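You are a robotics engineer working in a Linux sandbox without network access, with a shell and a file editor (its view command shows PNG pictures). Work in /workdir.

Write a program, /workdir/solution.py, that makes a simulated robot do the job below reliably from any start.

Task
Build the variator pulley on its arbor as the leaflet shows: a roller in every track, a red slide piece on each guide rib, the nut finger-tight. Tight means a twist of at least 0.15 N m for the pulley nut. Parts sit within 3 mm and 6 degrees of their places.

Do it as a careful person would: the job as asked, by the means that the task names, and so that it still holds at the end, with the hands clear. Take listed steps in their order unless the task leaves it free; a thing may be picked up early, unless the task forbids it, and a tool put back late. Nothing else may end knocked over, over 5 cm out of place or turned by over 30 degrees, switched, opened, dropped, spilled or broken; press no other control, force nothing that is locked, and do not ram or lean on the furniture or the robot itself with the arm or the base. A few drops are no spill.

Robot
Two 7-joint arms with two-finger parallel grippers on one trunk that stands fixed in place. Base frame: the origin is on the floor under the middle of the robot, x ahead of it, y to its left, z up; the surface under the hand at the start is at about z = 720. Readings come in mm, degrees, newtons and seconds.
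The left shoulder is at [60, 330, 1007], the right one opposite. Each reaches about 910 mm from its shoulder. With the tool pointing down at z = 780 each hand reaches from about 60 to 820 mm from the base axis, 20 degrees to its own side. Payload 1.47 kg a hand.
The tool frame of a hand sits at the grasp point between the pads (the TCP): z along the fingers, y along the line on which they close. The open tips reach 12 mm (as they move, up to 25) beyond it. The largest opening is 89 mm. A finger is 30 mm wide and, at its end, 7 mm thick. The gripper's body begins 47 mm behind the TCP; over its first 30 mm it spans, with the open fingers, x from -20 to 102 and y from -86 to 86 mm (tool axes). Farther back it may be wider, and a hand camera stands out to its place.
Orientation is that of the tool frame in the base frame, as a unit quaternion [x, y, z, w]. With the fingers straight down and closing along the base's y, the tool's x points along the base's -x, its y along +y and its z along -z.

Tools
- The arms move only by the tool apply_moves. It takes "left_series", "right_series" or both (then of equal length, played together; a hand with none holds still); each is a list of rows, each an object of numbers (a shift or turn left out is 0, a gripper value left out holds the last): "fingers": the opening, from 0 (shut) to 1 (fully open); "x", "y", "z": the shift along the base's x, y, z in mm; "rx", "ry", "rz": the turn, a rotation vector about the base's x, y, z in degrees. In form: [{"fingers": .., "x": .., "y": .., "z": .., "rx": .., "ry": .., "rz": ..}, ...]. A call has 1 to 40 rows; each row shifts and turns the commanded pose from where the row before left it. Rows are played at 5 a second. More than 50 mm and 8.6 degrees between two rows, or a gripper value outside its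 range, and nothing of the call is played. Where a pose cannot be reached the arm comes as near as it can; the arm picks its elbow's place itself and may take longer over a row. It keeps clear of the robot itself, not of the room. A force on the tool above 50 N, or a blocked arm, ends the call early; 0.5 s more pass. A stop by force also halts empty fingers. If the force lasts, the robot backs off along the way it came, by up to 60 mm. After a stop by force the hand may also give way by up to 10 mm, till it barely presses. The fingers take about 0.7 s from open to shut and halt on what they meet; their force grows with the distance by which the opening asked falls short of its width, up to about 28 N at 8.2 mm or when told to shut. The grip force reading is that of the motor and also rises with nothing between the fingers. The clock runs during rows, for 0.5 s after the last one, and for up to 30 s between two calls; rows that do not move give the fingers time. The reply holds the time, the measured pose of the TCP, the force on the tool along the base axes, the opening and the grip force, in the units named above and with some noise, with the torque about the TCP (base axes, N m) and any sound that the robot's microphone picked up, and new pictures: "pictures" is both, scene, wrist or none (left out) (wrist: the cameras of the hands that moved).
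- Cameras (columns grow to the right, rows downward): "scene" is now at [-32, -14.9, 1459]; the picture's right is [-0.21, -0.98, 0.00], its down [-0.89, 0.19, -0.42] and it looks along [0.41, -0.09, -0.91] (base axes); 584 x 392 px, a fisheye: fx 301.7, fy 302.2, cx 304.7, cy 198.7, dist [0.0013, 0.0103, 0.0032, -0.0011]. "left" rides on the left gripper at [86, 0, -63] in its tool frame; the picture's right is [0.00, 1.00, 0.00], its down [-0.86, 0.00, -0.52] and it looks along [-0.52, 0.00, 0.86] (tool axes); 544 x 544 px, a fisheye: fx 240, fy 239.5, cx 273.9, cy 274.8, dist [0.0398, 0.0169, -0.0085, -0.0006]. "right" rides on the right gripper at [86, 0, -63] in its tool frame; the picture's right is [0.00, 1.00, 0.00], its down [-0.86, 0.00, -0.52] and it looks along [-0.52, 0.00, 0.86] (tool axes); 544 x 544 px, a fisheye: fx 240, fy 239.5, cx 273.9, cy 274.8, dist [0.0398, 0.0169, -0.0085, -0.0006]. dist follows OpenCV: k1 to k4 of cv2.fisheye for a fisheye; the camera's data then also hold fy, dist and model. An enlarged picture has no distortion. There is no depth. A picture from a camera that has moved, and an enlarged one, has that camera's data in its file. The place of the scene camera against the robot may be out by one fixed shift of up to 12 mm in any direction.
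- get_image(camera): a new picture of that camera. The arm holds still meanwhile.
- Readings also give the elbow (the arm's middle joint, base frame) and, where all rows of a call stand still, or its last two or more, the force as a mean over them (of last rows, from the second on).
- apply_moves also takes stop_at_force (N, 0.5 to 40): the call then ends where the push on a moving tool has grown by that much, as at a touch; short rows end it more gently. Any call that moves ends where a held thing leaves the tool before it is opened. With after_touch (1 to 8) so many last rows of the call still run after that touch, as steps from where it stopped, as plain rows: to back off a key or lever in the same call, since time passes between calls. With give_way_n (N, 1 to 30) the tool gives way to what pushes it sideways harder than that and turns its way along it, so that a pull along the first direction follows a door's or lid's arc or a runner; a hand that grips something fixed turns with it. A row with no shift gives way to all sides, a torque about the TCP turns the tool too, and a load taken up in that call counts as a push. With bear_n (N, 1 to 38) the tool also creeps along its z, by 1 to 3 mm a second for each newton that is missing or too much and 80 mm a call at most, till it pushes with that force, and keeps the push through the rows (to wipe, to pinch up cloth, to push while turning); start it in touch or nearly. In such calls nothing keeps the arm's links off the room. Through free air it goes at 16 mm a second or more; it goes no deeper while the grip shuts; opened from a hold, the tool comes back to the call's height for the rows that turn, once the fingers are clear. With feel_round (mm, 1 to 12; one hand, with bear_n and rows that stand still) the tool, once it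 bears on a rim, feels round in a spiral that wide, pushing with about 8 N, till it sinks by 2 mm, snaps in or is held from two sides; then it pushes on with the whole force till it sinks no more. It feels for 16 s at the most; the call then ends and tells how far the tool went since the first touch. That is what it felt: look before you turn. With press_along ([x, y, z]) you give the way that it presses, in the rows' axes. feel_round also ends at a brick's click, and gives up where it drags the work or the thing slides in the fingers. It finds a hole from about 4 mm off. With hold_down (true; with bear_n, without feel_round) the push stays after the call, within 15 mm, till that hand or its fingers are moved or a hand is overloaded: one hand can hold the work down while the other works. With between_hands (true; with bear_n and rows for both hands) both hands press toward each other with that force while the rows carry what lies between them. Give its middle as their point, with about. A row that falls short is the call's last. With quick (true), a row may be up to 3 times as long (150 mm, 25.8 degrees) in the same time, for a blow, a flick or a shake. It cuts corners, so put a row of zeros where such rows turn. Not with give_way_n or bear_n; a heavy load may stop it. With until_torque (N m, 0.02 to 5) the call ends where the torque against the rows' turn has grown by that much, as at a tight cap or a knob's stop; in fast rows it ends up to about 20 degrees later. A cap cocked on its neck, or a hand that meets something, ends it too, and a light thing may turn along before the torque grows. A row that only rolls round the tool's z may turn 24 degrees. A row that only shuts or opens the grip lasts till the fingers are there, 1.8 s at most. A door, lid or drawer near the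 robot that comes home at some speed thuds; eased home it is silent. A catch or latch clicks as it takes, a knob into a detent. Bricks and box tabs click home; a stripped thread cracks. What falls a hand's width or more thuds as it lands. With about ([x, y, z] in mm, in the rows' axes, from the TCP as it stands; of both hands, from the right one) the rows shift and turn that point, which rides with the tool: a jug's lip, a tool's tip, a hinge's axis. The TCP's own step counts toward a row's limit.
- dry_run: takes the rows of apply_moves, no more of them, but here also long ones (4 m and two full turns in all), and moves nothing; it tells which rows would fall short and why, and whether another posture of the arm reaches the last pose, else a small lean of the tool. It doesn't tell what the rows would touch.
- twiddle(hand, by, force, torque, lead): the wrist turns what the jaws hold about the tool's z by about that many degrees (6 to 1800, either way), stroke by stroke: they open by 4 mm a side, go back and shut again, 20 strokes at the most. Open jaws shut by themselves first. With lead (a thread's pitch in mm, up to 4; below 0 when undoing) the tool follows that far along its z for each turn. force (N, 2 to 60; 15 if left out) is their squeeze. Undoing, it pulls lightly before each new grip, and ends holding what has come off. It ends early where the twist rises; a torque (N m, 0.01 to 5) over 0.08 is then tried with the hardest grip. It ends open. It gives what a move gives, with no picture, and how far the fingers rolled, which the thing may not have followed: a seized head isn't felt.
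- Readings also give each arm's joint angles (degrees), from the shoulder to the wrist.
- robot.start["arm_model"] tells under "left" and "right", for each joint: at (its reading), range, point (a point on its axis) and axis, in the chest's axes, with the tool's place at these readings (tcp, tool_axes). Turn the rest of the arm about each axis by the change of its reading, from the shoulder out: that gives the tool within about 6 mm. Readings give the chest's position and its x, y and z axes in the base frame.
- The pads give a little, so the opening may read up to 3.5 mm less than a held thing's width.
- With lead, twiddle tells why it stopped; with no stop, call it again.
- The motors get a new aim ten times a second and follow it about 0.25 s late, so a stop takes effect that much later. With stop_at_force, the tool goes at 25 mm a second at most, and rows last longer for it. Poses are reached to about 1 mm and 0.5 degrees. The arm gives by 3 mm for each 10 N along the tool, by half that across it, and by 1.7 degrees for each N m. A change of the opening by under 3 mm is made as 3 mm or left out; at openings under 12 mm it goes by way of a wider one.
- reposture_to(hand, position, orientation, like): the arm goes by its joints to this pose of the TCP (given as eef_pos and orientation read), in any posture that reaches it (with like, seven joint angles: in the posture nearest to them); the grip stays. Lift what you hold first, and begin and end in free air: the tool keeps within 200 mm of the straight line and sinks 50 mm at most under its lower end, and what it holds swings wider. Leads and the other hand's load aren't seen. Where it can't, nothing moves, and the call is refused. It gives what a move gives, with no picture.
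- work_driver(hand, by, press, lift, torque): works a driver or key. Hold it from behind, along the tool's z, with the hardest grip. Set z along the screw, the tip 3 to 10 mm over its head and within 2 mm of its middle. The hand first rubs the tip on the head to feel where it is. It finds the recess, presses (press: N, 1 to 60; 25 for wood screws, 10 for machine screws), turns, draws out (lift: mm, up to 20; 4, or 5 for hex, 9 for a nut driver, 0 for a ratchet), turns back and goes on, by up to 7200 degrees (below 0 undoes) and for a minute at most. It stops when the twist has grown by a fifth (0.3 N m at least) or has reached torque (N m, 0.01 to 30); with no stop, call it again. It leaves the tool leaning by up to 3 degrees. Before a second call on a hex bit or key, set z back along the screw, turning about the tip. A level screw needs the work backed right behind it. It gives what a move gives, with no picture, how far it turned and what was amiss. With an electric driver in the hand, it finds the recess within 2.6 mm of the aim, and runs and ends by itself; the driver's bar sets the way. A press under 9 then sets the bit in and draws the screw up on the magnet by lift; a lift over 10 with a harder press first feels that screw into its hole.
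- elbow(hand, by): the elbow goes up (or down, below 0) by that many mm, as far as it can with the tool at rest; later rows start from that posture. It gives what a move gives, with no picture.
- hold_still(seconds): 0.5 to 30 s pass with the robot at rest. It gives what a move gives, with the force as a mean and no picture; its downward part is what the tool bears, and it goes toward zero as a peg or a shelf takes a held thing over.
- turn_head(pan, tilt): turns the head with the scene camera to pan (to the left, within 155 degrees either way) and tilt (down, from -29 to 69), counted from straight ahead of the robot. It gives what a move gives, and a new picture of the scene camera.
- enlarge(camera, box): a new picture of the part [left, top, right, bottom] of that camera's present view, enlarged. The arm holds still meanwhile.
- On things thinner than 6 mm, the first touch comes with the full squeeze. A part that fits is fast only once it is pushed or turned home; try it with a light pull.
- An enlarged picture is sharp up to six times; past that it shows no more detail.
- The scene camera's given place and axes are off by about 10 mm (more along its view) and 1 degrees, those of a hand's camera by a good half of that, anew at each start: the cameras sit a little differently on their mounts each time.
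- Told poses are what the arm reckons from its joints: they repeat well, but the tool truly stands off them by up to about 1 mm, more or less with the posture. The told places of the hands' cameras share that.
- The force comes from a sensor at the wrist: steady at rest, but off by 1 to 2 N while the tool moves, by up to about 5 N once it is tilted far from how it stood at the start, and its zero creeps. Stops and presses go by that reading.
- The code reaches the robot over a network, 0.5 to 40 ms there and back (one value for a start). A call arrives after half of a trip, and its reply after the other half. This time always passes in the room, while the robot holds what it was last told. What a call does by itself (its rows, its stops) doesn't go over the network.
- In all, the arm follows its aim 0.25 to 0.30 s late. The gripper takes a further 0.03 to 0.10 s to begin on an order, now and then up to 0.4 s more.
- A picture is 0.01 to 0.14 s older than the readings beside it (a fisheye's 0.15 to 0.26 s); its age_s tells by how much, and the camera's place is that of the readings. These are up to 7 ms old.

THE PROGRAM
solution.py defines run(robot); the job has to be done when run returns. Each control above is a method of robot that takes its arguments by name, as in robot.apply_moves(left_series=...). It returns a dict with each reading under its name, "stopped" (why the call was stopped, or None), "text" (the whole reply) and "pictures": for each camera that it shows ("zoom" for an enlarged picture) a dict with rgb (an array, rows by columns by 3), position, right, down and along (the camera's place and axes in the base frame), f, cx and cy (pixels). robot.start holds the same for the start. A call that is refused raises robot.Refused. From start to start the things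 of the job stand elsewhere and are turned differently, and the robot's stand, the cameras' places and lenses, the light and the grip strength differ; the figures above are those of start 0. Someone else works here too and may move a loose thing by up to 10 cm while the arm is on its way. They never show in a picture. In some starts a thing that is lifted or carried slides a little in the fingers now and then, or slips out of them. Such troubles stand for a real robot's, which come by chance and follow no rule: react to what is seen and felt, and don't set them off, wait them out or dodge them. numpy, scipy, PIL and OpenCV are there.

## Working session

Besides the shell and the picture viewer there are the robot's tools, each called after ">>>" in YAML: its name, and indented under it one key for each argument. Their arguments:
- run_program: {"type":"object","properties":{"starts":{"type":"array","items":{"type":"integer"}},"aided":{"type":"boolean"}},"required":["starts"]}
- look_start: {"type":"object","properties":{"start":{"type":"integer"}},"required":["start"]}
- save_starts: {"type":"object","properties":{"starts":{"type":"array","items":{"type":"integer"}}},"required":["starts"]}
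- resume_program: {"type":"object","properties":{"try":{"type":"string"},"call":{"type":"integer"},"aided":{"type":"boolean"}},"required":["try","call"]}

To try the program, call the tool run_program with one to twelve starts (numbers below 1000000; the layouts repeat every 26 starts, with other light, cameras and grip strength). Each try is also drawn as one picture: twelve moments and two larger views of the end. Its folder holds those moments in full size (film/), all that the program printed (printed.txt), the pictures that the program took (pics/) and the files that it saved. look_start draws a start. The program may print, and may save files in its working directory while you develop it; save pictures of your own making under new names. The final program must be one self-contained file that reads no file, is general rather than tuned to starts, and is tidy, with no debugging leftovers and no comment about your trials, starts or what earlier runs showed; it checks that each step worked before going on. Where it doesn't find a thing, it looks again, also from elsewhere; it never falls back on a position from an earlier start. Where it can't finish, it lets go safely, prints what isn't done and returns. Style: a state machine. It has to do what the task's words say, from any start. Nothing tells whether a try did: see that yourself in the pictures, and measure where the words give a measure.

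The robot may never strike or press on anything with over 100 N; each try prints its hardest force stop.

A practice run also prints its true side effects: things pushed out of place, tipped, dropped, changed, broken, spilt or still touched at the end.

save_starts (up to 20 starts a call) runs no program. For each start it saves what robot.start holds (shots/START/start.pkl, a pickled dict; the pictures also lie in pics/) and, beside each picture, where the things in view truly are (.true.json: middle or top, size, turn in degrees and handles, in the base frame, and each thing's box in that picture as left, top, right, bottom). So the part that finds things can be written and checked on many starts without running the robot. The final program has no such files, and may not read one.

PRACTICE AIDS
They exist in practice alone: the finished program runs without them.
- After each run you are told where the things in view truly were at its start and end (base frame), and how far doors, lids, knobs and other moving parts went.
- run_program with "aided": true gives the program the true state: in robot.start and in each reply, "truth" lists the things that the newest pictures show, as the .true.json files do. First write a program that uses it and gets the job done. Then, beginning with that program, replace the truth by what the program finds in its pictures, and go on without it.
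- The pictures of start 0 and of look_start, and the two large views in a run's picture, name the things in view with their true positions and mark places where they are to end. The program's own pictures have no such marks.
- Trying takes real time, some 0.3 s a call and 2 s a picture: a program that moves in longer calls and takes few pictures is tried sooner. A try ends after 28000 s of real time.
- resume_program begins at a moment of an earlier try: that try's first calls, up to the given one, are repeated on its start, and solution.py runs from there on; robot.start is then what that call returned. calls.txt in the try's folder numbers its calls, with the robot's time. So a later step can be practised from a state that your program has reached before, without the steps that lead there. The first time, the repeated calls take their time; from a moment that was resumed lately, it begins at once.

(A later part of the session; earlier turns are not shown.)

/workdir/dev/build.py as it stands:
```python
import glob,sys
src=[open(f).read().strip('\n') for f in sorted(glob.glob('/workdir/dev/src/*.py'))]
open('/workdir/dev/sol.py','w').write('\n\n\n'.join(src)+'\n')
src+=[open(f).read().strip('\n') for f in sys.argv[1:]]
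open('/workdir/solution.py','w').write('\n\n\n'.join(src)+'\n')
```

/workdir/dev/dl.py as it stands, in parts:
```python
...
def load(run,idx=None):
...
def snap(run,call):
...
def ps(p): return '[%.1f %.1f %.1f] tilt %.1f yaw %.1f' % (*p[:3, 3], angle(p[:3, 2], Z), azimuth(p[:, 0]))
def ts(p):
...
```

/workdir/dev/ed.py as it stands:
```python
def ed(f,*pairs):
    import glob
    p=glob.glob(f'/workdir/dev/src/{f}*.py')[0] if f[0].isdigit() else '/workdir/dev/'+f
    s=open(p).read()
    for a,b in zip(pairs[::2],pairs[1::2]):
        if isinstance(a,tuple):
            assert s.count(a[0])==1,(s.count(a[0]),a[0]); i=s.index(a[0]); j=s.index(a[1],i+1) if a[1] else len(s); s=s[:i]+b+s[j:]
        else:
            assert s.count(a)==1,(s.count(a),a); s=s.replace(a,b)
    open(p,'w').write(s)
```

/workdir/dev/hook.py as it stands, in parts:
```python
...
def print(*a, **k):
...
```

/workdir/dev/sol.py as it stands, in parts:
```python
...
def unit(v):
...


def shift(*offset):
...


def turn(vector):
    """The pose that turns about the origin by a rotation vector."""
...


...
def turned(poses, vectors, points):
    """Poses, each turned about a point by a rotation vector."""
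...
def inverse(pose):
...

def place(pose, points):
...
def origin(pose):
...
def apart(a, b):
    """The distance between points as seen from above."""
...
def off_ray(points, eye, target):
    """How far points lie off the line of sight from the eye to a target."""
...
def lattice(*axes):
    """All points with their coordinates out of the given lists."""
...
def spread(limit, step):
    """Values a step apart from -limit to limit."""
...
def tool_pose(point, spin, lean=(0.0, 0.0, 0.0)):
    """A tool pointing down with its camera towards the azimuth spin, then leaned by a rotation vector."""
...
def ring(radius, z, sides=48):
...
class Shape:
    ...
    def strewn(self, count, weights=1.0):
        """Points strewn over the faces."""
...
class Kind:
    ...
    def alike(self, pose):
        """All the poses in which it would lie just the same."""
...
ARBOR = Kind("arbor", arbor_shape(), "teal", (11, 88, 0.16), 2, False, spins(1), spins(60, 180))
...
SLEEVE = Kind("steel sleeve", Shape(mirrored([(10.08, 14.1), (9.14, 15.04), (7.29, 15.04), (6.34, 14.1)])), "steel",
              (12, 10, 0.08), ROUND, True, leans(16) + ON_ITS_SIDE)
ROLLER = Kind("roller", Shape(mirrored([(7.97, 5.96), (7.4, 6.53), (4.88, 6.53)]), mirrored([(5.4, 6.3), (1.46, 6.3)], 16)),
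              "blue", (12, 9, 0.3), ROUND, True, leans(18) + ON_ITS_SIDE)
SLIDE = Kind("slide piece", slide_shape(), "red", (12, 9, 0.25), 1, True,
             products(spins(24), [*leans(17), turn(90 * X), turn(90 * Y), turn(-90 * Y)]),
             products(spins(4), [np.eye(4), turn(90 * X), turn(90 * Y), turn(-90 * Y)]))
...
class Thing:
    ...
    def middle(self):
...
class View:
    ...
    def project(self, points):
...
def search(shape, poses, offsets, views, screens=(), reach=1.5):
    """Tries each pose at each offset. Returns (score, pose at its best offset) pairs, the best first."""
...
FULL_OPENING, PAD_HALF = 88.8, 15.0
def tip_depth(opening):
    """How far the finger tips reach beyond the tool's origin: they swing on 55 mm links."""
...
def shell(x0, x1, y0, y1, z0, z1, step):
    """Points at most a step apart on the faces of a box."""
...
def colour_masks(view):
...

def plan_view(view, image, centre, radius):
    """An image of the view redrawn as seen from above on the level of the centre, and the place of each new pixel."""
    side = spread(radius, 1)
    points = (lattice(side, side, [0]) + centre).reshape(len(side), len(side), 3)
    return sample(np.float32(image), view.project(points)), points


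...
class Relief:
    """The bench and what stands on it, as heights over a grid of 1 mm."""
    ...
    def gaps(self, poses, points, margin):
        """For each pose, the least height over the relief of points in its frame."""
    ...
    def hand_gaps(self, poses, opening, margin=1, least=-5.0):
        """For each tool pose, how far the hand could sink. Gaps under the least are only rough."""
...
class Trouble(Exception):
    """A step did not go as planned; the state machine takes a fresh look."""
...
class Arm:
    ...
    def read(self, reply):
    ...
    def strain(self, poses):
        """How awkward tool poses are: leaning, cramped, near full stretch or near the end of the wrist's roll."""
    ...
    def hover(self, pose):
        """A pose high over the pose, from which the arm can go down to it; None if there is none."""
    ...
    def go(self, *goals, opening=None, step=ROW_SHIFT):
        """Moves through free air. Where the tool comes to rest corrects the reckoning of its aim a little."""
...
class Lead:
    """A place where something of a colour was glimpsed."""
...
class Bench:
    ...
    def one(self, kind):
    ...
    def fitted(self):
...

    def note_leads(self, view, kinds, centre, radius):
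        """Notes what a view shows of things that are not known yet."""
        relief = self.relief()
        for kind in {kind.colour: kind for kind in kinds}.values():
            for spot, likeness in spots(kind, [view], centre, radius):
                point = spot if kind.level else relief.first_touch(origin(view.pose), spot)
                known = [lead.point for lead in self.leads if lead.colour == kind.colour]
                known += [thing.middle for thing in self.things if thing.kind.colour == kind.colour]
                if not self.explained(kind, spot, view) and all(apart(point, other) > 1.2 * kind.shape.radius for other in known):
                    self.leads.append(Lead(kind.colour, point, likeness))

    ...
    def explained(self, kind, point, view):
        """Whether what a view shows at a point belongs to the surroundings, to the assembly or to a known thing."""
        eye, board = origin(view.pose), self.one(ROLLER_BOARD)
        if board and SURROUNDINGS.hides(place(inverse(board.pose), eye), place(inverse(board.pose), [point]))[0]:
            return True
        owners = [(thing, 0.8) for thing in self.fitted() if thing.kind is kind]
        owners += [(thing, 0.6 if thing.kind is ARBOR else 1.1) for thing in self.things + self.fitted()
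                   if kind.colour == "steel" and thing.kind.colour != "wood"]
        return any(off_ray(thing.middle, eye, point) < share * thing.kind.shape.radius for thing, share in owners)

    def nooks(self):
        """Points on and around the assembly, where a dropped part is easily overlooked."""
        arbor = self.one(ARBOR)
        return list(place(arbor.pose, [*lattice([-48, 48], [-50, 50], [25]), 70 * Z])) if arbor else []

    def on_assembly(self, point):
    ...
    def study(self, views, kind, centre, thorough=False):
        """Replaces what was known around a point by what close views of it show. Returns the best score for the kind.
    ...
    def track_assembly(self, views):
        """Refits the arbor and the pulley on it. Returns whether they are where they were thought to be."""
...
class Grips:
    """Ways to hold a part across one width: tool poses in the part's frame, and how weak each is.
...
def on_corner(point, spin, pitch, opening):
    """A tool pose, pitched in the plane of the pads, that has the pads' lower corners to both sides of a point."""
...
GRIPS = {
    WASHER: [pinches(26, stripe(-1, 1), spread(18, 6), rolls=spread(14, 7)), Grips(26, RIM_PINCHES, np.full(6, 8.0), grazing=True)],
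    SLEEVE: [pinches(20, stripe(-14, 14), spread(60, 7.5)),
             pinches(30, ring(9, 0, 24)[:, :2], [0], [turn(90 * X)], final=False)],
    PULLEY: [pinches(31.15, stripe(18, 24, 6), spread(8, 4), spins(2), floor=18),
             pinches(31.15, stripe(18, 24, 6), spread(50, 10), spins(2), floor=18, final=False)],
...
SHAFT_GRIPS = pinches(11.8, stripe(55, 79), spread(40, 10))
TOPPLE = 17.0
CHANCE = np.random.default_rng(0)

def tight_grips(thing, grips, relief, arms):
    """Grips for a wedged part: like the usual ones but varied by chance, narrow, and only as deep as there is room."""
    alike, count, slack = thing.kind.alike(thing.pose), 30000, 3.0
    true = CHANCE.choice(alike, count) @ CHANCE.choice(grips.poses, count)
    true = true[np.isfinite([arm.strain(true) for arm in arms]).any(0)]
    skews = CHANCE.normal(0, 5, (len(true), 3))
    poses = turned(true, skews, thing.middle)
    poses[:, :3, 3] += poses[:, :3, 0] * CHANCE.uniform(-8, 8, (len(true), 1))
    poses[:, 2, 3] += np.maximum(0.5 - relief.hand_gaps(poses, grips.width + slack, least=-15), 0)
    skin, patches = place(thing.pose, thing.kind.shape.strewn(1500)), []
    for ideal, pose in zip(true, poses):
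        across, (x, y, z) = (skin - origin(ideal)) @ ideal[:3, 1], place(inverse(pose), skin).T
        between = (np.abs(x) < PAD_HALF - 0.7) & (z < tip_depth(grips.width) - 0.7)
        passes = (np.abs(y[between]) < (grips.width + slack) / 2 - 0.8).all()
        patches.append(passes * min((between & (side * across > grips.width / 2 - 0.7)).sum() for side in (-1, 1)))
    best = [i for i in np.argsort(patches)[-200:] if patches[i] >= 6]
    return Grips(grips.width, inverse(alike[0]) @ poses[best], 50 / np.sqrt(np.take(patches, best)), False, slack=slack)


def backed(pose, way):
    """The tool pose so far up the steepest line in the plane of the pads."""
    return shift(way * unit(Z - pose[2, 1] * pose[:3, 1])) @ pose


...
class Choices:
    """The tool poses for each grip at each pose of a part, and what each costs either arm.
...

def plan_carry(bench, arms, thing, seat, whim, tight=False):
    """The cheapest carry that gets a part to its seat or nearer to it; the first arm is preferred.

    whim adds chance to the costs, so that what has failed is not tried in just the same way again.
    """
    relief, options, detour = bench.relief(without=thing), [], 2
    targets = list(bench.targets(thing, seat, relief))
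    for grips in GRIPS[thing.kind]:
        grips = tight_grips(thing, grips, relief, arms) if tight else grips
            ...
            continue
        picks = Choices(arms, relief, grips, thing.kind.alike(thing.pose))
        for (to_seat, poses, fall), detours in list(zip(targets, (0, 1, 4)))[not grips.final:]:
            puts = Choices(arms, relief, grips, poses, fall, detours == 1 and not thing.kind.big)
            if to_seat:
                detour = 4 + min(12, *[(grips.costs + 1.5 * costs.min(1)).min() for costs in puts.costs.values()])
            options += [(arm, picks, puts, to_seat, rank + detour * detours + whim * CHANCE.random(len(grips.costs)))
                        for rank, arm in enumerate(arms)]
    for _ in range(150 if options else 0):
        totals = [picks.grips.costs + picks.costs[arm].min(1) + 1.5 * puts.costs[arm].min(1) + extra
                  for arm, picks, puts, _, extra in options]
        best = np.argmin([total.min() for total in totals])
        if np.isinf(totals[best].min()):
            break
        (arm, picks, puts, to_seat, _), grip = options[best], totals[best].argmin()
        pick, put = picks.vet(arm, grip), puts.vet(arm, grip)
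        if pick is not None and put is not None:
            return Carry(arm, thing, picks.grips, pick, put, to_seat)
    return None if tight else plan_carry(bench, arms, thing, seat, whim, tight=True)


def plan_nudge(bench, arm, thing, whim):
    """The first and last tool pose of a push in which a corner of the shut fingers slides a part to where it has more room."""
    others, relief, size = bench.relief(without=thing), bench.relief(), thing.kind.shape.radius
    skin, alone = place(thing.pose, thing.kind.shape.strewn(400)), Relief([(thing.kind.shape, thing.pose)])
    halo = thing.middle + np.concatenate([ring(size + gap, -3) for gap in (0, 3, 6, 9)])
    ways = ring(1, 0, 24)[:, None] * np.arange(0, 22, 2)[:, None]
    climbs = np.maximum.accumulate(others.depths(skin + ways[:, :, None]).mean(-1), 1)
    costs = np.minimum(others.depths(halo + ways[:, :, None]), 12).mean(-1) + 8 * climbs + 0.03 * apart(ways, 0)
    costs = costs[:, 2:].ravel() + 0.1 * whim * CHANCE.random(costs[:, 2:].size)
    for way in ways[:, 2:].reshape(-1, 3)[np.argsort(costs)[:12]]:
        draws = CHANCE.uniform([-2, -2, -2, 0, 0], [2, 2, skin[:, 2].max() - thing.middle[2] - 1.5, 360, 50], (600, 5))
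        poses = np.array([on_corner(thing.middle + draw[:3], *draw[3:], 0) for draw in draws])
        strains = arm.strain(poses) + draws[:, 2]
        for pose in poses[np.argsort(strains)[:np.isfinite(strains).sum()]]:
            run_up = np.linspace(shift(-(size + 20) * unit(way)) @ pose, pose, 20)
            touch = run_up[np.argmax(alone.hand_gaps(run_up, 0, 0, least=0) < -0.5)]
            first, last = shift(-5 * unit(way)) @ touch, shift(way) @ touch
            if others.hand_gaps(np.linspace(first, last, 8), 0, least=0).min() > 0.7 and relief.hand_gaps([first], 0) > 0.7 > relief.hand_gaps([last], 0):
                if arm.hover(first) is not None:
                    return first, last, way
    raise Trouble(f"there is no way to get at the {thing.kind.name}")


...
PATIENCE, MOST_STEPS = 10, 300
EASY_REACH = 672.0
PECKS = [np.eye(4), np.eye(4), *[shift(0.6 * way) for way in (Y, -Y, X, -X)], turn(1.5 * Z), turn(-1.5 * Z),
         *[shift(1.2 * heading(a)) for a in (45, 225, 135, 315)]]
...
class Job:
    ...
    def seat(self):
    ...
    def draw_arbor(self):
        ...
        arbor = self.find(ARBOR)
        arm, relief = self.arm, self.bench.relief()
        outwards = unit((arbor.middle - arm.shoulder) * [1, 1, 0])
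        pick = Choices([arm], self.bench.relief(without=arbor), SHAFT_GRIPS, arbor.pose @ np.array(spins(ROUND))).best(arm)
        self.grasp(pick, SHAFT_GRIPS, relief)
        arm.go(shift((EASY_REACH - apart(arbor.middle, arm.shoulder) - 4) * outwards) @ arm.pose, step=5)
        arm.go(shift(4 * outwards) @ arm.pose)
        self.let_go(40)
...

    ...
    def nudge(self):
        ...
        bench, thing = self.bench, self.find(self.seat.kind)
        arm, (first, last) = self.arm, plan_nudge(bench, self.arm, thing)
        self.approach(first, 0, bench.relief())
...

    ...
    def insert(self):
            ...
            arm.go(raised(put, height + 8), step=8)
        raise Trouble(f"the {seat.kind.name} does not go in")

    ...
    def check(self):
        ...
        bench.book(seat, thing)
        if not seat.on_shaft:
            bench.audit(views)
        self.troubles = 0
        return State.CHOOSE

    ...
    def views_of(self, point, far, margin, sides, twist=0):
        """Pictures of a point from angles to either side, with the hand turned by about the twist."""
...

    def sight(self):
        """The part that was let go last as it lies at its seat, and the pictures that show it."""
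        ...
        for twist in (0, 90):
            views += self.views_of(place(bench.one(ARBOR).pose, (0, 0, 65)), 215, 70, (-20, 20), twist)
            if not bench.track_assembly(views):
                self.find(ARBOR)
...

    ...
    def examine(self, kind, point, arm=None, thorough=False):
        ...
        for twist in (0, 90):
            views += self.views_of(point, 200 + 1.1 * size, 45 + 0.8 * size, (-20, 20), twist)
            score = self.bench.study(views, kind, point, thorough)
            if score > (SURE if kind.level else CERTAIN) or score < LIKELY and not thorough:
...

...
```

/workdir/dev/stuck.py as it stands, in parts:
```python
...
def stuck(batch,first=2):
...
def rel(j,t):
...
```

```bash
cd /workdir/dev; python3 - <<'E'
from ed import ed
ed('40',('def tight_grips(','def backed('),'''def chance_grips(thing, relief, arms):
    """Grips for a wedged part, drawn by chance: narrow, as deep as there is room, and on whatever friction would hold."""
    count, slack, shape = 24000, 3.0, thing.kind.shape
    poses = turned(np.tile(tool_pose(thing.middle, 0), (count, 1, 1)), CHANCE.uniform(0, 360, (count, 1)) * Z, thing.middle)
    poses = turned(poses, CHANCE.uniform(-50, 50, (count, 3)) * (X + Y), thing.middle)
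    poses = poses[np.isfinite([arm.strain(poses) for arm in arms]).any(0)]
    corners = (place(thing.pose, shape.corners) - thing.middle) @ poses[:, :3, :3]
    widths, skin = np.ptp(corners[..., 1], axis=1).round(), place(thing.pose, np.r_[shape.corners, shape.strewn(1500)])
    offsets = np.c_[CHANCE.uniform(-20, 20, len(poses)), corners[..., 1].min(1) + widths / 2, CHANCE.uniform(-28, -18, len(poses))]
    poses[:, :3, 3] += (poses[:, :3, :3] @ offsets[..., None])[..., 0]
    for width in np.unique(widths):
        some = poses[widths == width]
        for _ in range(2):
            lack = np.maximum(0.6 - relief.hand_gaps(some, width + slack, least=-15), 0)
            some = np.array([backed(pose, way) for pose, way in zip(some, lack)])
        bites = np.array([bite_of(place(inverse(pose), skin), width) for pose in some])
        if bites.max() > 0:
            yield Grips(width, inverse(thing.kind.alike(thing.pose)[0]) @ some[bites > 0], 16 / bites[bites > 0], False, slack=slack)


def bite_of(skin, width):
    """By how much the pads could be smaller all round and still hold a part, given as points in the tool frame."""
    depths = np.minimum(PAD_HALF - np.abs(skin[:, 0]), tip_depth(width) - skin[:, 2])
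    for bite in (3, 2, 1.4, 0.8):
        between = skin[depths > bite]
        left, right = (between[side * between[:, 1] > width / 2 - 0.6][:, ::2] for side in (-1, 1))
        if len(left) and len(right) and np.linalg.norm(left[:, None] - right, axis=-1).min() < 0.25 * width:
            return bite
    return 0


''',
('def plan_carry(','    for _ in range(150'),'''def plan_carry(bench, arms, thing, seat, whim, wedged=False):
    """The cheapest carry that gets a part to its seat or nearer to it; the first arm is preferred.

    whim adds chance to the costs, so that what has failed is not tried in just the same way again.
    """
    relief, options, detour = bench.relief(without=thing), [], 2
    targets = list(bench.targets(thing, seat, relief))
    for grips in chance_grips(thing, relief, arms) if wedged else GRIPS[thing.kind]:
        picks = Choices(arms, relief, grips, thing.kind.alike(thing.pose)[:1 if wedged else None])
        for (to_seat, poses, fall), detours in list(zip(targets, (0, 1, 4)))[not grips.final:]:
            puts = Choices(arms, relief, grips, poses, fall, detours == 1 and not thing.kind.big)
            if to_seat:
                detour = 4 + min(12, *[(grips.costs + 1.5 * costs.min(1)).min() for costs in puts.costs.values()])
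            options += [(arm, picks, puts, to_seat, rank + detour * detours + whim * CHANCE.random(len(grips.costs)))
                        for rank, arm in enumerate(arms)]
''','    return None if tight else plan_carry(bench, arms, thing, seat, whim, tight=True)','    return None if wedged else plan_carry(bench, arms, thing, seat, whim, wedged=True)')
E
cd ..; python3 dev/build.py; dev/py <<'E'
from stuck import *
for run,call,j,t in stuck('034',4):
    if t.kind is SLEEVE: continue
    t0=time.time(); G=list(chance_grips(t,j.bench.relief(without=t),j.arms))
    print(run[-3:],call,t.kind.name,rel(j,t),['w%d n%d b%.1f'%(g.width,len(g.costs),16/g.costs.min()) for g in G],'%.0fs'%(time.time()-t0))
E
```

```text
132 323 roller r35.6 az30 z20.4 axis[-1.    0.    0.01] ['w16 n2 b1.4'] 2s
132 342 roller r41.3 az13 z21.3 axis[ 0.99 -0.05  0.09] ['w13 n3 b2.0', 'w14 n9 b1.4'] 2s
132 361 roller r39.1 az-3 z22.7 axis[-0.89  0.24  0.39] ['w16 n9 b3.0', 'w17 n1 b0.8'] 2s
132 380 roller r35.9 az-0 z20.9 axis[-1.    0.01  0.  ] ['w16 n5 b3.0', 'w17 n1 b0.8'] 1s
135 360 roller r33.3 az32 z20.3 axis[-0.02 -0.64  0.77] [] 1s
135 379 roller r36.2 az19 z21.5 axis[-0.03 -0.62  0.78] [] 1s
135 398 roller r40.1 az2 z21.7 axis[-0.03 -0.4   0.92] ['w16 n4 b1.4'] 2s
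135 423 roller r26.8 az-28 z25.8 axis[-0.95  0.29  0.08] ['w13 n1 b3.0', 'w14 n8 b3.0', 'w16 n3 b1.4', 'w19 n1 b0.8', 'w20 n1 b0.8'] 1s
142 311 roller r31.2 az-31 z20.3 axis[-0.    0.63  0.78] [] 1s
142 330 roller r33.8 az-11 z20.9 axis[0.01 0.57 0.82] [] 1s
142 349 roller r35.2 az5 z20.8 axis[0.01 0.5  0.86] [] 1s
142 368 roller r23.1 az59 z15.1 axis[0.12 0.96 0.25] [] 1s
152 710 slide piece r38.1 az-31 z22.9 axis[-0.17 -0.85  0.49] ['w11 n5 b2.0', 'w12 n1 b1.4'] 2s
153 1108 slide piece r31.4 az-16 z30.8 axis[-0.86  0.45  0.24] ['w12 n1 b1.4', 'w16 n20 b3.0', 'w17 n32 b3.0', 'w18 n20 b3.0', 'w19 n57 b3.0', 'w20 n17 b3.0', 'w22 n2 b1.4', 'w23 n3 b2.0'] 1s
153 1228 slide piece r38.7 az-5 z15.1 axis[ 0.99 -0.03  0.13] [] 1s
```

```bash
cd /workdir/dev; python3 - <<'E'
from ed import ed
ed('40',('def chance_grips(','def backed('),'''def chance_grips(thing, relief, arms):
    """Grips for a wedged part, drawn by chance: narrow, as deep as there is room, and on whatever friction would hold."""
    count, slack, shape = 60000, 3.0, thing.kind.shape
    poses = turned(np.tile(tool_pose(thing.middle, 0), (count, 1, 1)), CHANCE.uniform(0, 360, (count, 1)) * Z, thing.middle)
    poses = turned(poses, CHANCE.uniform(-50, 50, (count, 3)) * (X + Y), thing.middle)
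    poses = poses[np.isfinite([arm.strain(poses) for arm in arms]).any(0)]
    across = poses[:, :3, 1] @ (place(thing.pose, shape.corners) - thing.middle).T
    widths = (np.ptp(across, axis=1) * CHANCE.uniform(0.85, 1.05, len(poses)) / 1.5).round() * 1.5
    offsets = CHANCE.uniform([-20, -1, -28], [20, 1, -18], (len(poses), 3)) + np.outer(across.min(1) + across.max(1), Y / 2)
    poses[:, :3, 3] += (poses[:, :3, :3] @ offsets[..., None])[..., 0]
    skin = place(thing.pose, np.r_[shape.corners, shape.strewn(1500)])
    for width in np.unique(widths):
        some = poses[widths == width]
        some[:, 2, 3] += np.maximum(0.6 - relief.hand_gaps(some, width + slack, least=-15), 0)
        bites = np.array([bite_of(place(inverse(pose), skin), width) for pose in some])
        if bites.any():
            yield Grips(width, inverse(thing.kind.alike(thing.pose)[0]) @ some[bites > 0], 16 / bites[bites > 0], False, slack=slack)


def bite_of(skin, width):
    """By how much the pads could be smaller all round and still hold a part, given as points in the tool frame."""
    depths, best = np.minimum(PAD_HALF - np.abs(skin[:, 0]), tip_depth(width) - skin[:, 2]), 0
    if (np.abs(skin[depths > -0.5, 1]) < width / 2 + 0.7).all():
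        for bite in (0, 0.7, 1.4, 2.1, 2.8):
            between = skin[depths > bite]
            left, right = (between[side * between[:, 1] > width / 2 - 1][:, ::2] for side in (-1, 1))
            if not (np.linalg.norm(left[:, None] - right, axis=-1) < 0.25 * width).any():
                break
            if np.ptp(skin[depths > 0, 1]) - np.ptp(between[:, 1]) < 0.7:
                best = bite
    return best


''')
E
cd ..; python3 dev/build.py; dev/py <<'E'
from stuck import *
for run,call,j,t in stuck('034',4):
    if t.kind is SLEEVE: continue
    t0=time.time(); G=list(chance_grips(t,j.bench.relief(without=t),j.arms))
    print(run[-3:],call,t.kind.name,rel(j,t),['w%d n%d b%.1f'%(g.width,len(g.costs),16/g.costs.min()) for g in G],'%.0fs'%(time.time()-t0))
    if call in (311,360):
        u=unit((t.middle-j.bench.one(ARBOR).middle)*[1,1,0]); p0=t.pose
        for d in (-8,-5,-3,3,6):
            t.pose=shift(d*u)@p0;G=list(chance_grips(t,j.bench.relief(without=t),j.arms))
            print('    ',rel(j,t),['w%d n%d b%.1f'%(g.width,len(g.costs),16/g.costs.min()) for g in G])
E
```

```text
132 323 roller r35.6 az30 z20.4 axis[-1.    0.    0.01] ['w13 n8 b2.8', 'w15 n8 b1.4'] 2s
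132 342 roller r41.3 az13 z21.3 axis[ 0.99 -0.05  0.09] ['w12 n1 b0.7', 'w13 n29 b1.4', 'w15 n18 b1.4', 'w16 n4 b0.7'] 2s
132 361 roller r39.1 az-3 z22.7 axis[-0.89  0.24  0.39] ['w15 n14 b2.8', 'w16 n26 b2.8', 'w18 n3 b2.1'] 2s
132 380 roller r35.9 az-0 z20.9 axis[-1.    0.01  0.  ] ['w15 n13 b0.7', 'w16 n16 b2.8', 'w18 n2 b1.4'] 2s
135 360 roller r33.3 az32 z20.3 axis[-0.02 -0.64  0.77] [] 2s
     r25.3 az32 z20.3 axis[-0.02 -0.64  0.77] []
     r28.3 az32 z20.3 axis[-0.02 -0.64  0.77] []
     r30.3 az32 z20.3 axis[-0.02 -0.64  0.77] []
     r36.3 az32 z20.3 axis[-0.02 -0.64  0.77] []
     r39.3 az32 z20.3 axis[-0.02 -0.64  0.77] []
135 379 roller r36.2 az19 z21.5 axis[-0.03 -0.62  0.78] [] 2s
135 398 roller r40.1 az2 z21.7 axis[-0.03 -0.4   0.92] ['w15 n3 b0.7', 'w16 n12 b1.4'] 2s
135 423 roller r26.8 az-28 z25.8 axis[-0.95  0.29  0.08] ['w12 n1 b2.1', 'w13 n31 b2.8', 'w15 n53 b2.8', 'w16 n17 b1.4', 'w18 n13 b0.7', 'w19 n6 b1.4', 'w21 n1 b0.7'] 2s
142 311 roller r31.2 az-31 z20.3 axis[-0.    0.63  0.78] [] 1s
     r23.2 az-30 z20.3 axis[-0.    0.63  0.78] []
     r26.2 az-30 z20.3 axis[-0.    0.63  0.78] ['w19 n1 b0.7']
     r28.2 az-31 z20.3 axis[-0.    0.63  0.78] ['w15 n4 b0.7']
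     r34.2 az-31 z20.2 axis[-0.    0.63  0.78] []
     r37.2 az-31 z20.2 axis[-0.01  0.63  0.78] ['w15 n1 b0.7']
142 330 roller r33.8 az-11 z20.9 axis[0.01 0.57 0.82] [] 2s
142 349 roller r35.2 az5 z20.8 axis[0.01 0.5  0.86] ['w18 n1 b0.7', 'w19 n1 b0.7'] 2s
142 368 roller r23.1 az59 z15.1 axis[0.12 0.96 0.25] [] 2s
152 710 slide piece r38.1 az-31 z22.9 axis[-0.17 -0.85  0.49] ['w10 n2 b2.1', 'w12 n11 b2.8'] 2s
153 1108 slide piece r31.4 az-16 z30.8 axis[-0.86  0.45  0.24] ['w10 n1 b0.7', 'w12 n16 b2.8', 'w13 n23 b2.1', 'w15 n14 b2.8', 'w16 n95 b2.8', 'w18 n134 b2.8', 'w19 n142 b2.8', 'w21 n41 b2.8', 'w22 n8 b1.4', 'w24 n1 b0.7'] 2s
153 1228 slide piece r38.7 az-5 z15.1 axis[ 0.99 -0.03  0.13] [] 1s
```

```bash
cd /workdir/dev; python3 - <<'E'
from ed import ed
ed('40',('def plan_nudge(',None),'''def pushes(bench, thing, relief, whim):
    """Ways to shift a part, the most promising first: the points at which to touch it, and the push.

    A roller that is cocked in its track tips in when pressed on the low edge of its upper face.
    Anything else is slid to where it has more room, but not round the arbor, as the pulley would only spin.
    """
    outwards = unit((thing.middle - bench.one(ARBOR).middle) * (X + Y)) * bench.on_assembly(thing.middle)
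    around_arbor, axis = np.cross(Z, outwards), thing.pose[:3, 2] * np.sign(thing.pose[2, 2])
    if thing.kind is ROLLER and axis[2] > 0.3 and abs(axis @ around_arbor) > 0.3 and whim % 3 < 2:
        yield thing.middle + 6.5 * axis + np.outer([4.5, 5.5], unit(axis[2] * axis - Z)), -4 * Z
    skin = place(thing.pose, thing.kind.shape.strewn(400))
    halo = thing.middle + np.concatenate([ring(thing.kind.shape.radius + gap, -3) for gap in (0, 3, 6, 9)])
    ways = ring(1, 0, 36)[:, None] * np.arange(4, 22, 2)[:, None]
    climbs = np.maximum.accumulate(relief.depths(skin + ways[:, :, None]).mean(-1), 1)
    costs = np.minimum(relief.depths(halo + ways[:, :, None]), 12).mean(-1) + 20 * climbs + 0.03 * apart(ways, 0)
    costs += np.abs(ways @ around_arbor) + 0.1 * whim * CHANCE.random(costs.shape)
    for way in ways.reshape(-1, 3)[np.argsort(costs, None)[:20]]:
        yield skin[(np.abs(np.cross(skin - thing.middle, unit(way))[:, 2]) < 2) & (skin[:, 2] < skin[:, 2].max() - 1)], way


def plan_nudge(bench, arm, thing, whim):
    """The first and last tool pose of a push by a corner of the shut fingers."""
    relief, others = bench.relief(), bench.relief(without=thing)
    for points, way in pushes(bench, thing, others, whim):
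        poses = np.array([on_corner(point, *CHANCE.uniform(0, [360, 50]), 0) for point in CHANCE.choice(points, 2000)])
        costs = arm.strain(poses) + (poses @ [PAD_HALF, 0, tip_depth(0), 1])[:, 2]
        costs[relief.hand_gaps(shift(-2 * unit(way)) @ poses, 0, 0, least=0) < 0] = np.inf
        for pose in poses[np.argsort(costs)[:np.isfinite(costs).sum()]]:
            path = np.linspace(shift(-6 * unit(way)) @ pose, shift(way) @ pose, 8)
            if others.hand_gaps(path, 0, least=0).min() > 0.7 and arm.hover(path[0]) is not None:
                return path[0], path[-1]
    raise Trouble(f"there is no way to get at the {thing.kind.name}")


def plan_draw(bench, arm):
    """The shift that brings the arbor within easy reach: short, and with its base clear of the boards."""
    arbor = bench.one(ARBOR)
    relief = Relief([(thing.kind.shape, thing.pose) for thing in bench.things if thing is not arbor])
    ways = lattice(spread(200, 5), spread(200, 5), [0])
    ways = ways[np.abs(apart(arbor.middle + ways, arm.shoulder) - EASY_REACH + 3) < 4]
    poses = np.array([shift(share * way) @ arbor.pose for way in ways for share in (0.35, 0.7, 1.05)])
    brushes = sum(relief.gaps(poses, shell(-65, 65, -70, 70, 3, 3, 5), margin) < 0 for margin in (0, 4, 10))
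    return ways[np.argmin(apart(ways, 0) + 12 * brushes.reshape(-1, 3).sum(1))]
''','TOPPLE = 17.0','TOPPLE, EASY_REACH = 17.0, 672.0')
ed('50','EASY_REACH = 672.0\n','',
'''        outwards = unit((arbor.middle - arm.shoulder) * [1, 1, 0])
        pick''','''        way = plan_draw(self.bench, arm)
        pick''',
'''        arm.go(shift((EASY_REACH - apart(arbor.middle, arm.shoulder) - 4) * outwards) @ arm.pose, step=5)
        arm.go(shift(4 * outwards) @ arm.pose)''','''        arm.go(shift(way + 4 * unit(way)) @ arm.pose, step=5)
        arm.go(shift(-4 * unit(way)) @ arm.pose)''',
'plan_nudge(bench, self.arm, thing)','plan_nudge(bench, self.arm, thing, self.troubles)',
'''        raise Trouble(f"the {seat.kind.name} does not go in")''','''        if not seat.on_shaft:
            self.bench.leads.append(Lead(seat.kind.colour, origin(target), np.inf))
        raise Trouble(f"the {seat.kind.name} does not go in")''',
'''            views += self.views_of(point, 200 + 1.1 * size, 45 + 0.8 * size, (-20, 20), twist)
''','''            if self.bench.on_assembly(point) and not kind.big:
                views += self.views_of_assembly(twist)
                self.bench.track_assembly(views)
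            else:
                views += self.views_of(point, 200 + 1.1 * size, 45 + 0.8 * size, (-20, 20), twist)
''',
'''            views += self.views_of(place(bench.one(ARBOR).pose, (0, 0, 65)), 215, 70, (-20, 20), twist)
''','''            views += self.views_of_assembly(twist)
''',
'''    def sight(self):''','''    def views_of_assembly(self, twist):
        return self.views_of(place(self.bench.one(ARBOR).pose, (0, 0, 65)), 215, 70, (-20, 20), twist)

    def sight(self):''')
E
cd ..; python3 dev/build.py; dev/py <<'E'
from stuck import *
for run,call,j,t in stuck('034',4):
    t0=time.time()
    try: a,b=plan_nudge(j.bench,j.arm,t,0)
    except Trouble as e: print(run[-3:],call,t.kind.name,rel(j,t),'NONE %.0fs'%(time.time()-t0)); continue
    way=origin(b)-origin(a); way-=6*unit(way)
    dt=time.time()-t0; r0=rel(j,t); t.pose=shift(way)@t.pose
    print(run[-3:],call,t.kind.name,r0,'->',rel(j,t)[:18],'%.0fs'%dt,ts(a))
import re
for r in sorted(glob.glob('/workdir/runs/03[04]*/log.txt')):
    m=re.search(r'== DRAW_ARBOR .* call (\d+)',open(r).read())
    if m:
        j=snap(r.split('/')[-2],int(m[1])); a=j.bench.one(ARBOR); arm=min(j.arms,key=lambda x:apart(a.middle,x.shoulder))
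        t0=time.time(); print(r[-20:-8],plan_draw(j.bench,arm),unit((arm.shoulder-a.middle)*[1,1,0])*(apart(a.middle,arm.shoulder)-672),'%.1fs'%(time.time()-t0))
E
dev/lg 034_start148 340 375
```

```text
132 323 roller r35.6 az30 z20.4 axis[-1.    0.    0.01] -> r39.2 az28 z20.4 a 2s [675.6 -159.6 815.3] spin -2 lean 3@-2
132 342 roller r41.3 az13 z21.3 axis[ 0.99 -0.05  0.09] -> r35.3 az14 z21.3 a 1s [624.8 -163.6 819.6] spin -144 lean 26@-144
132 361 roller r39.1 az-3 z22.7 axis[-0.89  0.24  0.39] NONE 2s
132 380 roller r35.9 az-0 z20.9 axis[-1.    0.01  0.  ] NONE 2s
135 360 roller r33.3 az32 z20.3 axis[-0.02 -0.64  0.77] NONE 2s
135 379 roller r36.2 az19 z21.5 axis[-0.03 -0.62  0.78] -> r32.7 az22 z21.5 a 2s [633.5 -142.1 820.1] spin 160 lean 24@160
135 398 roller r40.1 az2 z21.7 axis[-0.03 -0.4   0.92] NONE 2s
135 423 roller r26.8 az-28 z25.8 axis[-0.95  0.29  0.08] NONE 2s
142 311 roller r31.2 az-31 z20.3 axis[-0.    0.63  0.78] -> r27.2 az-30 z20.3  0s [715.7 -46.6 820.4] spin 32 lean 30@32
142 330 roller r33.8 az-11 z20.9 axis[0.01 0.57 0.82] -> r36.8 az-16 z20.8  2s [673.0 -52.4 814.2] spin -178 lean 1@-178
142 349 roller r35.2 az5 z20.8 axis[0.01 0.5  0.86] NONE 2s
142 368 roller r23.1 az59 z15.1 axis[0.12 0.96 0.25] NONE 2s
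151 223 steel sleeve [607.3 17.4 729.9] tilt 90.2 yaw 55.3 NONE 2s
151 248 steel sleeve [600.7 8.9 729.1] tilt 89.8 yaw 78.4 NONE 2s
151 267 steel sleeve [586.0 11.6 729.3] tilt 90.0 yaw -106.2 NONE 2s
151 292 steel sleeve [591.3 0.1 729.9] tilt 90.3 yaw 174.0 -> [591.3 20.1 729.9] 1s [588.8 -25.7 759.3] spin -97 lean 11@-97
152 710 slide piece r38.1 az-31 z22.9 axis[-0.17 -0.85  0.49] -> r35.2 az-26 z22.9  1s [607.4 111.3 817.3] spin 177 lean 3@177
153 1108 slide piece r31.4 az-16 z30.8 axis[-0.86  0.45  0.24] -> r27.4 az-16 z30.8  0s [690.9 124.2 821.4] spin -83 lean 2@-83
153 1228 slide piece r38.7 az-5 z15.1 axis[ 0.99 -0.03  0.13] NONE 2s
030_start110 [-30. -15.   0.] [-30.41 -14.42   0.  ] 0.0s
030_start118 [-45.  -5.   0.] [-39.99 -16.66   0.  ] 0.0s
034_start130 [-30.  -5.   0.] [-27.93  -9.95   0.  ] 0.0s
034_start142 [-40. -20.   0.] [-41.91 -16.8    0.  ] 0.0s
034_start148 [-105.  -10.    0.] [-89.28 -41.46   0.  ] 0.0s
034_start150 [-20.  15.   0.] [-22.39  11.34   0.  ] 0.0s
034_start151 [-10.  10.   0.] [-12.42   4.21   0.  ] 0.0s

== AIM roller 7 call 345 clock 505.2
!! FUMBLE [-10. -18. -0.]
!! aim: the fingers stand 0.0 mm apart instead of 13
== RECOVER roller 7 call 350 clock 512.2
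truth [657 -20 779] t10 [678 -66 784] t86 [643 -40 779] t170 [681 -23 779] t23 [ 476 -221 728] t107 [652 -61 779] t49 v73
== PLAN roller 7 call 354 clock 516.6 v74 v75 v76 v77
locate roller [ 474. -221. 732.] [475.7 -221.1 728.3] tilt 90.1 yaw -176.4 score 0.96
plan right roller w 13 seat pick [479.2 -220.9 756.4] spin 2 lean 0@-88 put [676.7 -65.3 813.8] spin 114 lean 0@24 part in tool [-3.5 0. 28.15]
== PICK roller 7 call 366 clock 534.0
truth [657 -20 779] t10 [678 -66 784] t86 [643 -40 779] t170 [681 -23 779] t23 [ 476 -221 728] t107 [652 -61 779] t49
== AIM roller 7 call 372 clock 545.7 v78
track arbor [667.3 -42.2 720.1] tilt 0.1 yaw -66.0 d[-0.34 0.29 -0.26] r[-0.1 0.0 -0.3] score 0.43
track sliding pulley [666.8 -42.0 763.5] tilt 0.2 yaw 24.1 d[0.03 0.06 0.35] r[0.1 -0.0 0.4] score 0.57
```

```bash
cd /workdir/dev; python3 - <<'E'
from ed import ed
ed('40',('def plan_nudge(','def plan_draw('),'''def plan_nudge(bench, arm, thing, whim):
    """The first and last tool pose of a push by a corner of the shut fingers."""
    relief, skin = bench.relief(without=thing), place(thing.pose, thing.kind.shape.strewn(600))

    def touches(pose):
        x, y, z = place(inverse(pose), skin).T
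        return ((np.abs(x) < PAD_HALF) & (np.abs(y) < np.clip(tip_depth(0) - z + 4, 7.2, 14.2)) & (z < tip_depth(0))).any()

    for points, way in pushes(bench, thing, skin, relief, whim):
        poses = np.array([on_corner(point, *CHANCE.uniform(0, [360, 50]), 0) for point in CHANCE.choice(points, 1000)])
        poses = np.concatenate([poses, poses @ turn(180 * Z)])
        costs = arm.strain(poses) + np.minimum(*[(poses @ [side * PAD_HALF, 0, tip_depth(0), 1])[:, 2] for side in (-1, 1)])
        costs[relief.hand_gaps(shift(way) @ poses, 0, least=0) < 0.7] = np.inf
        for pose in poses[np.argsort(costs)[:np.isfinite(costs).sum()]]:
            path = np.linspace(shift(-6 * unit(way)) @ pose, shift(way) @ pose, 8)
            if not any(map(touches, (shift(-unit(way)) @ pose, backed(path[0], 4), backed(path[0], 8)))):
                if relief.hand_gaps(path, 0, least=0).min() > 0.7 and arm.hover(path[0]) is not None:
                    return path[0], path[-1]
    raise Trouble(f"there is no way to get at the {thing.kind.name}")


''','def pushes(bench, thing, relief, whim)','def pushes(bench, thing, skin, relief, whim)','''    skin = place(thing.pose, thing.kind.shape.strewn(400))
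''','',
'''    for way in ways.reshape(-1, 3)[np.argsort(costs, None)[:20]]:
        yield skin[(np.abs(np.cross(skin - thing.middle, unit(way))[:, 2]) < 2) & (skin[:, 2] < skin[:, 2].max() - 1)], way
''','''    flank = skin[(skin[:, 2] > thing.middle[2] - 1) & (skin[:, 2] < skin[:, 2].max() - 0.5)]
    for i in np.argsort(costs.min(1))[:18]:
        way = ways[i, costs[i].argmin()]
        yield sorted(flank, key=lambda point: unit((point - thing.middle) * (X + Y)) @ way)[:len(flank) // 12], way
''')
E
cd ..; python3 dev/build.py; dev/py <<'E'
from stuck import *
for run,call,j,t in stuck('034',4):
    t0=time.time()
    try: a,b=plan_nudge(j.bench,j.arm,t,0)
    except Trouble as e: print(run[-3:],call,t.kind.name,rel(j,t),'NONE %.0fs'%(time.time()-t0)); continue
    way=origin(b)-origin(a); way-=6*unit(way)
    dt=time.time()-t0; r0=rel(j,t); t.pose=shift(way)@t.pose
    print(run[-3:],call,t.kind.name,r0,'->',rel(j,t)[:18],'%.0fs'%dt,ts(a))
E
dev/lg 034_start148 350 360 -a
```

```text
132 323 roller r35.6 az30 z20.4 axis[-1.    0.    0.01] -> r29.6 az29 z20.4 a 0s [627.8 -171.8 816.4] spin 2 lean 4@-178
132 342 roller r41.3 az13 z21.3 axis[ 0.99 -0.05  0.09] -> r38.2 az17 z21.3 a 0s [627.1 -161.4 819.1] spin -78 lean 48@102
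132 361 roller r39.1 az-3 z22.7 axis[-0.89  0.24  0.39] -> r35.3 az-5 z22.7 a 0s [617.4 -152.8 819.4] spin 20 lean 3@-160
132 380 roller r35.9 az-0 z20.9 axis[-1.    0.01  0.  ] NONE 1s
135 360 roller r33.3 az32 z20.3 axis[-0.02 -0.64  0.77] -> r37.3 az31 z20.3 a 0s [658.5 -154.1 819.1] spin -111 lean 19@-111
135 379 roller r36.2 az19 z21.5 axis[-0.03 -0.62  0.78] -> r34.7 az25 z21.5 a 0s [645.3 -138.9 820.8] spin 88 lean 31@88
135 398 roller r40.1 az2 z21.7 axis[-0.03 -0.4   0.92] NONE 1s
135 423 roller r26.8 az-28 z25.8 axis[-0.95  0.29  0.08] -> r30.4 az-31 z25.8  1s [662.1 -146.2 820.6] spin 73 lean 0@-107
142 311 roller r31.2 az-31 z20.3 axis[-0.    0.63  0.78] -> r31.2 az-31 z16.3  0s [699.5 -47.2 820.2] spin 132 lean 37@-48
142 330 roller r33.8 az-11 z20.9 axis[0.01 0.57 0.82] -> r29.9 az-13 z20.9  0s [698.4 -36.3 820.2] spin -27 lean 38@-27
142 349 roller r35.2 az5 z20.8 axis[0.01 0.5  0.86] -> r36.1 az11 z20.8 a 0s [707.2 -58.1 815.1] spin 119 lean 6@-61
142 368 roller r23.1 az59 z15.1 axis[0.12 0.96 0.25] NONE 1s
151 223 steel sleeve [607.3 17.4 729.9] tilt 90.2 yaw 55.3 -> [618.0 26.4 729.9] 1s [601.8 15.1 767.0] spin 57 lean 21@57
151 248 steel sleeve [600.7 8.9 729.1] tilt 89.8 yaw 78.4 -> [600.7 28.9 729.1] 0s [611.8 2.6 765.3] spin 22 lean 11@22
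151 267 steel sleeve [586.0 11.6 729.3] tilt 90.0 yaw -106.2 -> [604.8 18.4 729.3] 2s [550.3 7.7 758.2] spin -14 lean 2@166
151 292 steel sleeve [591.3 0.1 729.9] tilt 90.3 yaw 174.0 -> [591.3 20.1 729.9] 0s [597.1 -25.9 756.4] spin -90 lean 12@-90
152 710 slide piece r38.1 az-31 z22.9 axis[-0.17 -0.85  0.49] -> r36.2 az-36 z22.9  0s [623.7 89.1 816.5] spin -146 lean 6@-146
153 1108 slide piece r31.4 az-16 z30.8 axis[-0.86  0.45  0.24] -> r35.4 az-16 z30.8  0s [671.8 150.0 829.1] spin 70 lean 10@-110
153 1228 slide piece r38.7 az-5 z15.1 axis[ 0.99 -0.03  0.13] NONE 1s

== RECOVER roller 7 call 350 clock 512.2 real 745
truth [657 -20 779] t10 [678 -66 784] t86 [643 -40 779] t170 [681 -23 779] t23 [ 476 -221 728] t107 [652 -61 779] t49 v73
leads orange(702,-207)1.2 black(774,225)1.4 red(717,-203)2.8 brass(770,-216)1.7 blue(476,-222)2.4 red(755,-319)3.4 blue(676,-67)inf blue(651,-52)1.0 steel(604,-53)1.2
== CHOOSE roller 7 call 354 clock 516.6 real 750
== PLAN roller 7 call 354 clock 516.6 real 750 v74 v75
locate roller [680. -40. 746.] [678.3 -38.3 731.6] tilt 0.0 yaw 0.0 score 0.00 t 0.2
```

```bash
cd /workdir/dev; python3 - <<'E'
from ed import ed
ed('40','np.outer([4.5, 5.5], unit(axis[2] * axis - Z)), -4 * Z','np.outer(np.arange(2, 6.1), unit(axis[2] * axis - Z)), -4 * Z')
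ed('27','def plan_view(','''def blank(view, thing):
    """Takes a thing out of the view's mask of its colour."""
    masks, outline = colour_masks(view), view.project(place(thing.pose, 1.12 * thing.kind.shape.corners))
    masks[thing.kind.colour] = cv2.fillConvexPoly(np.uint8(masks[thing.kind.colour]), cv2.convexHull(np.int32(outline)), 0) > 0


def plan_view(''')
ed('35','''        relief = self.relief()
        for kind in {kind.colour''','''        relief = self.relief()
        self.overlook_fitted([view])
        for kind in {kind.colour''',
'''        relief = self.relief()
        found = [match''','''        relief = self.relief()
        self.overlook_fitted(views)
        found = [match''',
'''    def note_leads(''','''    def overlook_fitted(self, views):
        for view, thing in itertools.product(views, self.fitted()):
            if thing.kind in (ROLLER, SLIDE):
                blank(view, thing)

    def note_leads(''',
('''        owners = [(thing, 0.8)''','    def nooks'),'''        owners = [thing for thing in self.things + self.fitted() if kind.colour == "steel" and thing.kind.colour != "wood"]
        return any(off_ray(thing.middle, eye, point) < (1.1 - 0.5 * thing.kind.level) * thing.kind.shape.radius for thing in owners)

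''','''belongs to the surroundings, to the assembly or to a known thing."""''','''belongs to the surroundings or, if it is steel, to a known thing."""''')
E
cd ..; python3 dev/build.py; dev/py <<'E'
from stuck import *
for run,call,j,t in stuck('034_start1[34][52]',3):
    t0=time.time()
    try: a,b=plan_nudge(j.bench,j.arm,t,0)
    except Trouble as e: print(run[-3:],call,t.kind.name,rel(j,t),'NONE %.0fs'%(time.time()-t0)); continue
    way=origin(b)-origin(a); way-=6*unit(way)
    dt=time.time()-t0; r0=rel(j,t); t.pose=shift(way)@t.pose
    print(run[-3:],call,t.kind.name,r0,'->',rel(j,t)[:18],'%.0fs'%dt,ts(a))
j=snap('034_start148',354); V=load('034_start148',[74,75]); print(j.bench.track_assembly(V), j.bench.study(V,ROLLER,V[0].P[0])); t=j.bench.one(ROLLER); print(ps(t.pose),rel(j,t),t.score)
E
dev/lg 034_start141 540 585 | cut -c1-170;  dev/lg 034_start153 700 730 | cut -c1-170
```

```text
132 323 roller r35.6 az30 z20.4 axis[-1.    0.    0.01] -> r29.6 az29 z20.4 a 0s [627.8 -171.8 816.4] spin 2 lean 4@-178
132 342 roller r41.3 az13 z21.3 axis[ 0.99 -0.05  0.09] -> r38.2 az17 z21.3 a 0s [627.1 -161.4 819.1] spin -78 lean 48@102
132 361 roller r39.1 az-3 z22.7 axis[-0.89  0.24  0.39] -> r35.3 az-5 z22.7 a 0s [617.4 -152.8 819.4] spin 20 lean 3@-160
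135 360 roller r33.3 az32 z20.3 axis[-0.02 -0.64  0.77] -> r37.3 az32 z20.3 a 0s [658.9 -151.6 819.5] spin 73 lean 23@-107
135 379 roller r36.2 az19 z21.5 axis[-0.03 -0.62  0.78] -> r34.7 az25 z21.5 a 0s [648.5 -136.2 820.5] spin 46 lean 22@46
135 398 roller r40.1 az2 z21.7 axis[-0.03 -0.4   0.92] NONE 1s
142 311 roller r31.2 az-31 z20.3 axis[-0.    0.63  0.78] -> r31.2 az-31 z16.3  0s [698.8 -47.3 820.5] spin -39 lean 38@-39
142 330 roller r33.8 az-11 z20.9 axis[0.01 0.57 0.82] -> r29.9 az-13 z20.9  0s [693.3 -35.2 818.9] spin 154 lean 48@-26
142 349 roller r35.2 az5 z20.8 axis[0.01 0.5  0.86] -> r36.1 az11 z20.8 a 0s [709.4 -59.3 812.1] spin 121 lean 3@-59
True 0.5871851400857756
[678.6 -66.3 783.9] tilt 43.2 yaw -7.6 r27.2 az32 z20.5 axis[-0.01 -0.68  0.73] 0.5871851400857756

== AIM washer 13 call 542 clock 787.2
!! FUMBLE [ 11. -26. -0.]
!! aim: the fingers stand 0.0 mm apart instead of 26
== RECOVER washer 13 call 547 clock 793.3
truth [652 136 795] t17 [635 165 762] t0 v116
== PLAN washer 13 call 551 clock 798.4 v117 v118
locate washer [649. 136. 790.] [652.5 136.2 795.3] tilt 16.4 yaw 1.1 score 0.96 v119 v120
locate washer [653. 136. 794.] [652.7 136.7 795.4] tilt 16.1 yaw -7.3 score 1.04
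plan left washer w 26 seat pick [657.6 134.5 823.3] spin -91 lean 27@-114 put [641.6 162.7 827.7] spin -23 lean 13@-23 part in tool [-13.94 0. 24.78]
== PICK washer 13 call 563 clock 812.3
truth [652 136 795] t17 [635 165 762] t0
!! pick: the fingers stand 6.8 mm apart instead of 26
== RECOVER washer 13 call 569 clock 827.4
truth [662 138 794] t62 [634 166 762] t1
== PLAN washer 13 call 572 clock 831.8 v121 v122
locate washer [653. 137. 795.] [646.8 132.4 784.7] tilt 16.1 yaw -1.4 score 0.36 v123 v124
locate steel sleeve [687. 132. 732.] [679.0 132.8 724.2] tilt 90.4 yaw -1.2 score 0.29
locate nut [687. 132. 732.] [687.0 149.1 723.3] tilt 94.7 yaw 73.4 score 0.33

== AIM slide piece 11 call 703 clock 1081.5 v163
track arbor [663.2 178.2 720.5] tilt 0.1 yaw -12.8 d[-0.33 -0.30 0.19] r[0.0 0.1 0.2] score 0.43
track sliding pulley [663.8 178.1 763.2] tilt 0.2 yaw 78.1 d[0.27 -0.42 -0.11] r[0.0 -0.2 -0.3] score 0.65 v164
in hand slide piece d [-1.03 0.07 1.86] r [ 0.96 -1.08 -1.05] score 0.47
track arbor [663.3 178.3 720.5] tilt 0.2 yaw -12.8 d[0.06 0.09 0.02] r[-0.0 0.2 0.1] score 0.43
track sliding pulley [663.8 178.2 763.2] tilt 0.2 yaw 78.1 d[-0.06 0.13 -0.03] r[-0.0 -0.1 -0.0] score 0.66
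put True [704.6 142.2 817.7] spin -43 lean 6@148
== INSERT slide piece 11 call 707 clock 1085.6
!! insert: stopped in row 1 (left hand): the held thing left the tool; the commanded pose is now the measured one
== RECOVER slide piece 11 call 708 clock 1088.3
truth [681 152 791] t76 [673 218 789] t0 [626 165 789] t0 v165
== PLAN slide piece 11 call 715 clock 1097.3 v166 v167
locate roller [691. 190. 774.] [681.7 194.3 778.7] tilt 103.1 yaw -1.1 score 0.28 v168 v169
locate roller [651. 150. 766.] [649.5 160.0 778.6] tilt 90.5 yaw 44.6 score 0.59
locate slide piece [681. 152. 790.] [682.3 149.2 784.5] tilt 97.3 yaw -43.9 score 0.35
locate slide piece [627. 165. 790.] [626.6 165.0 788.8] tilt 0.3 yaw -162.0 score 0.68
locate slide piece [673. 216. 786.] [672.3 217.9 775.6] tilt 84.5 yaw 170.5 score 0.80
```

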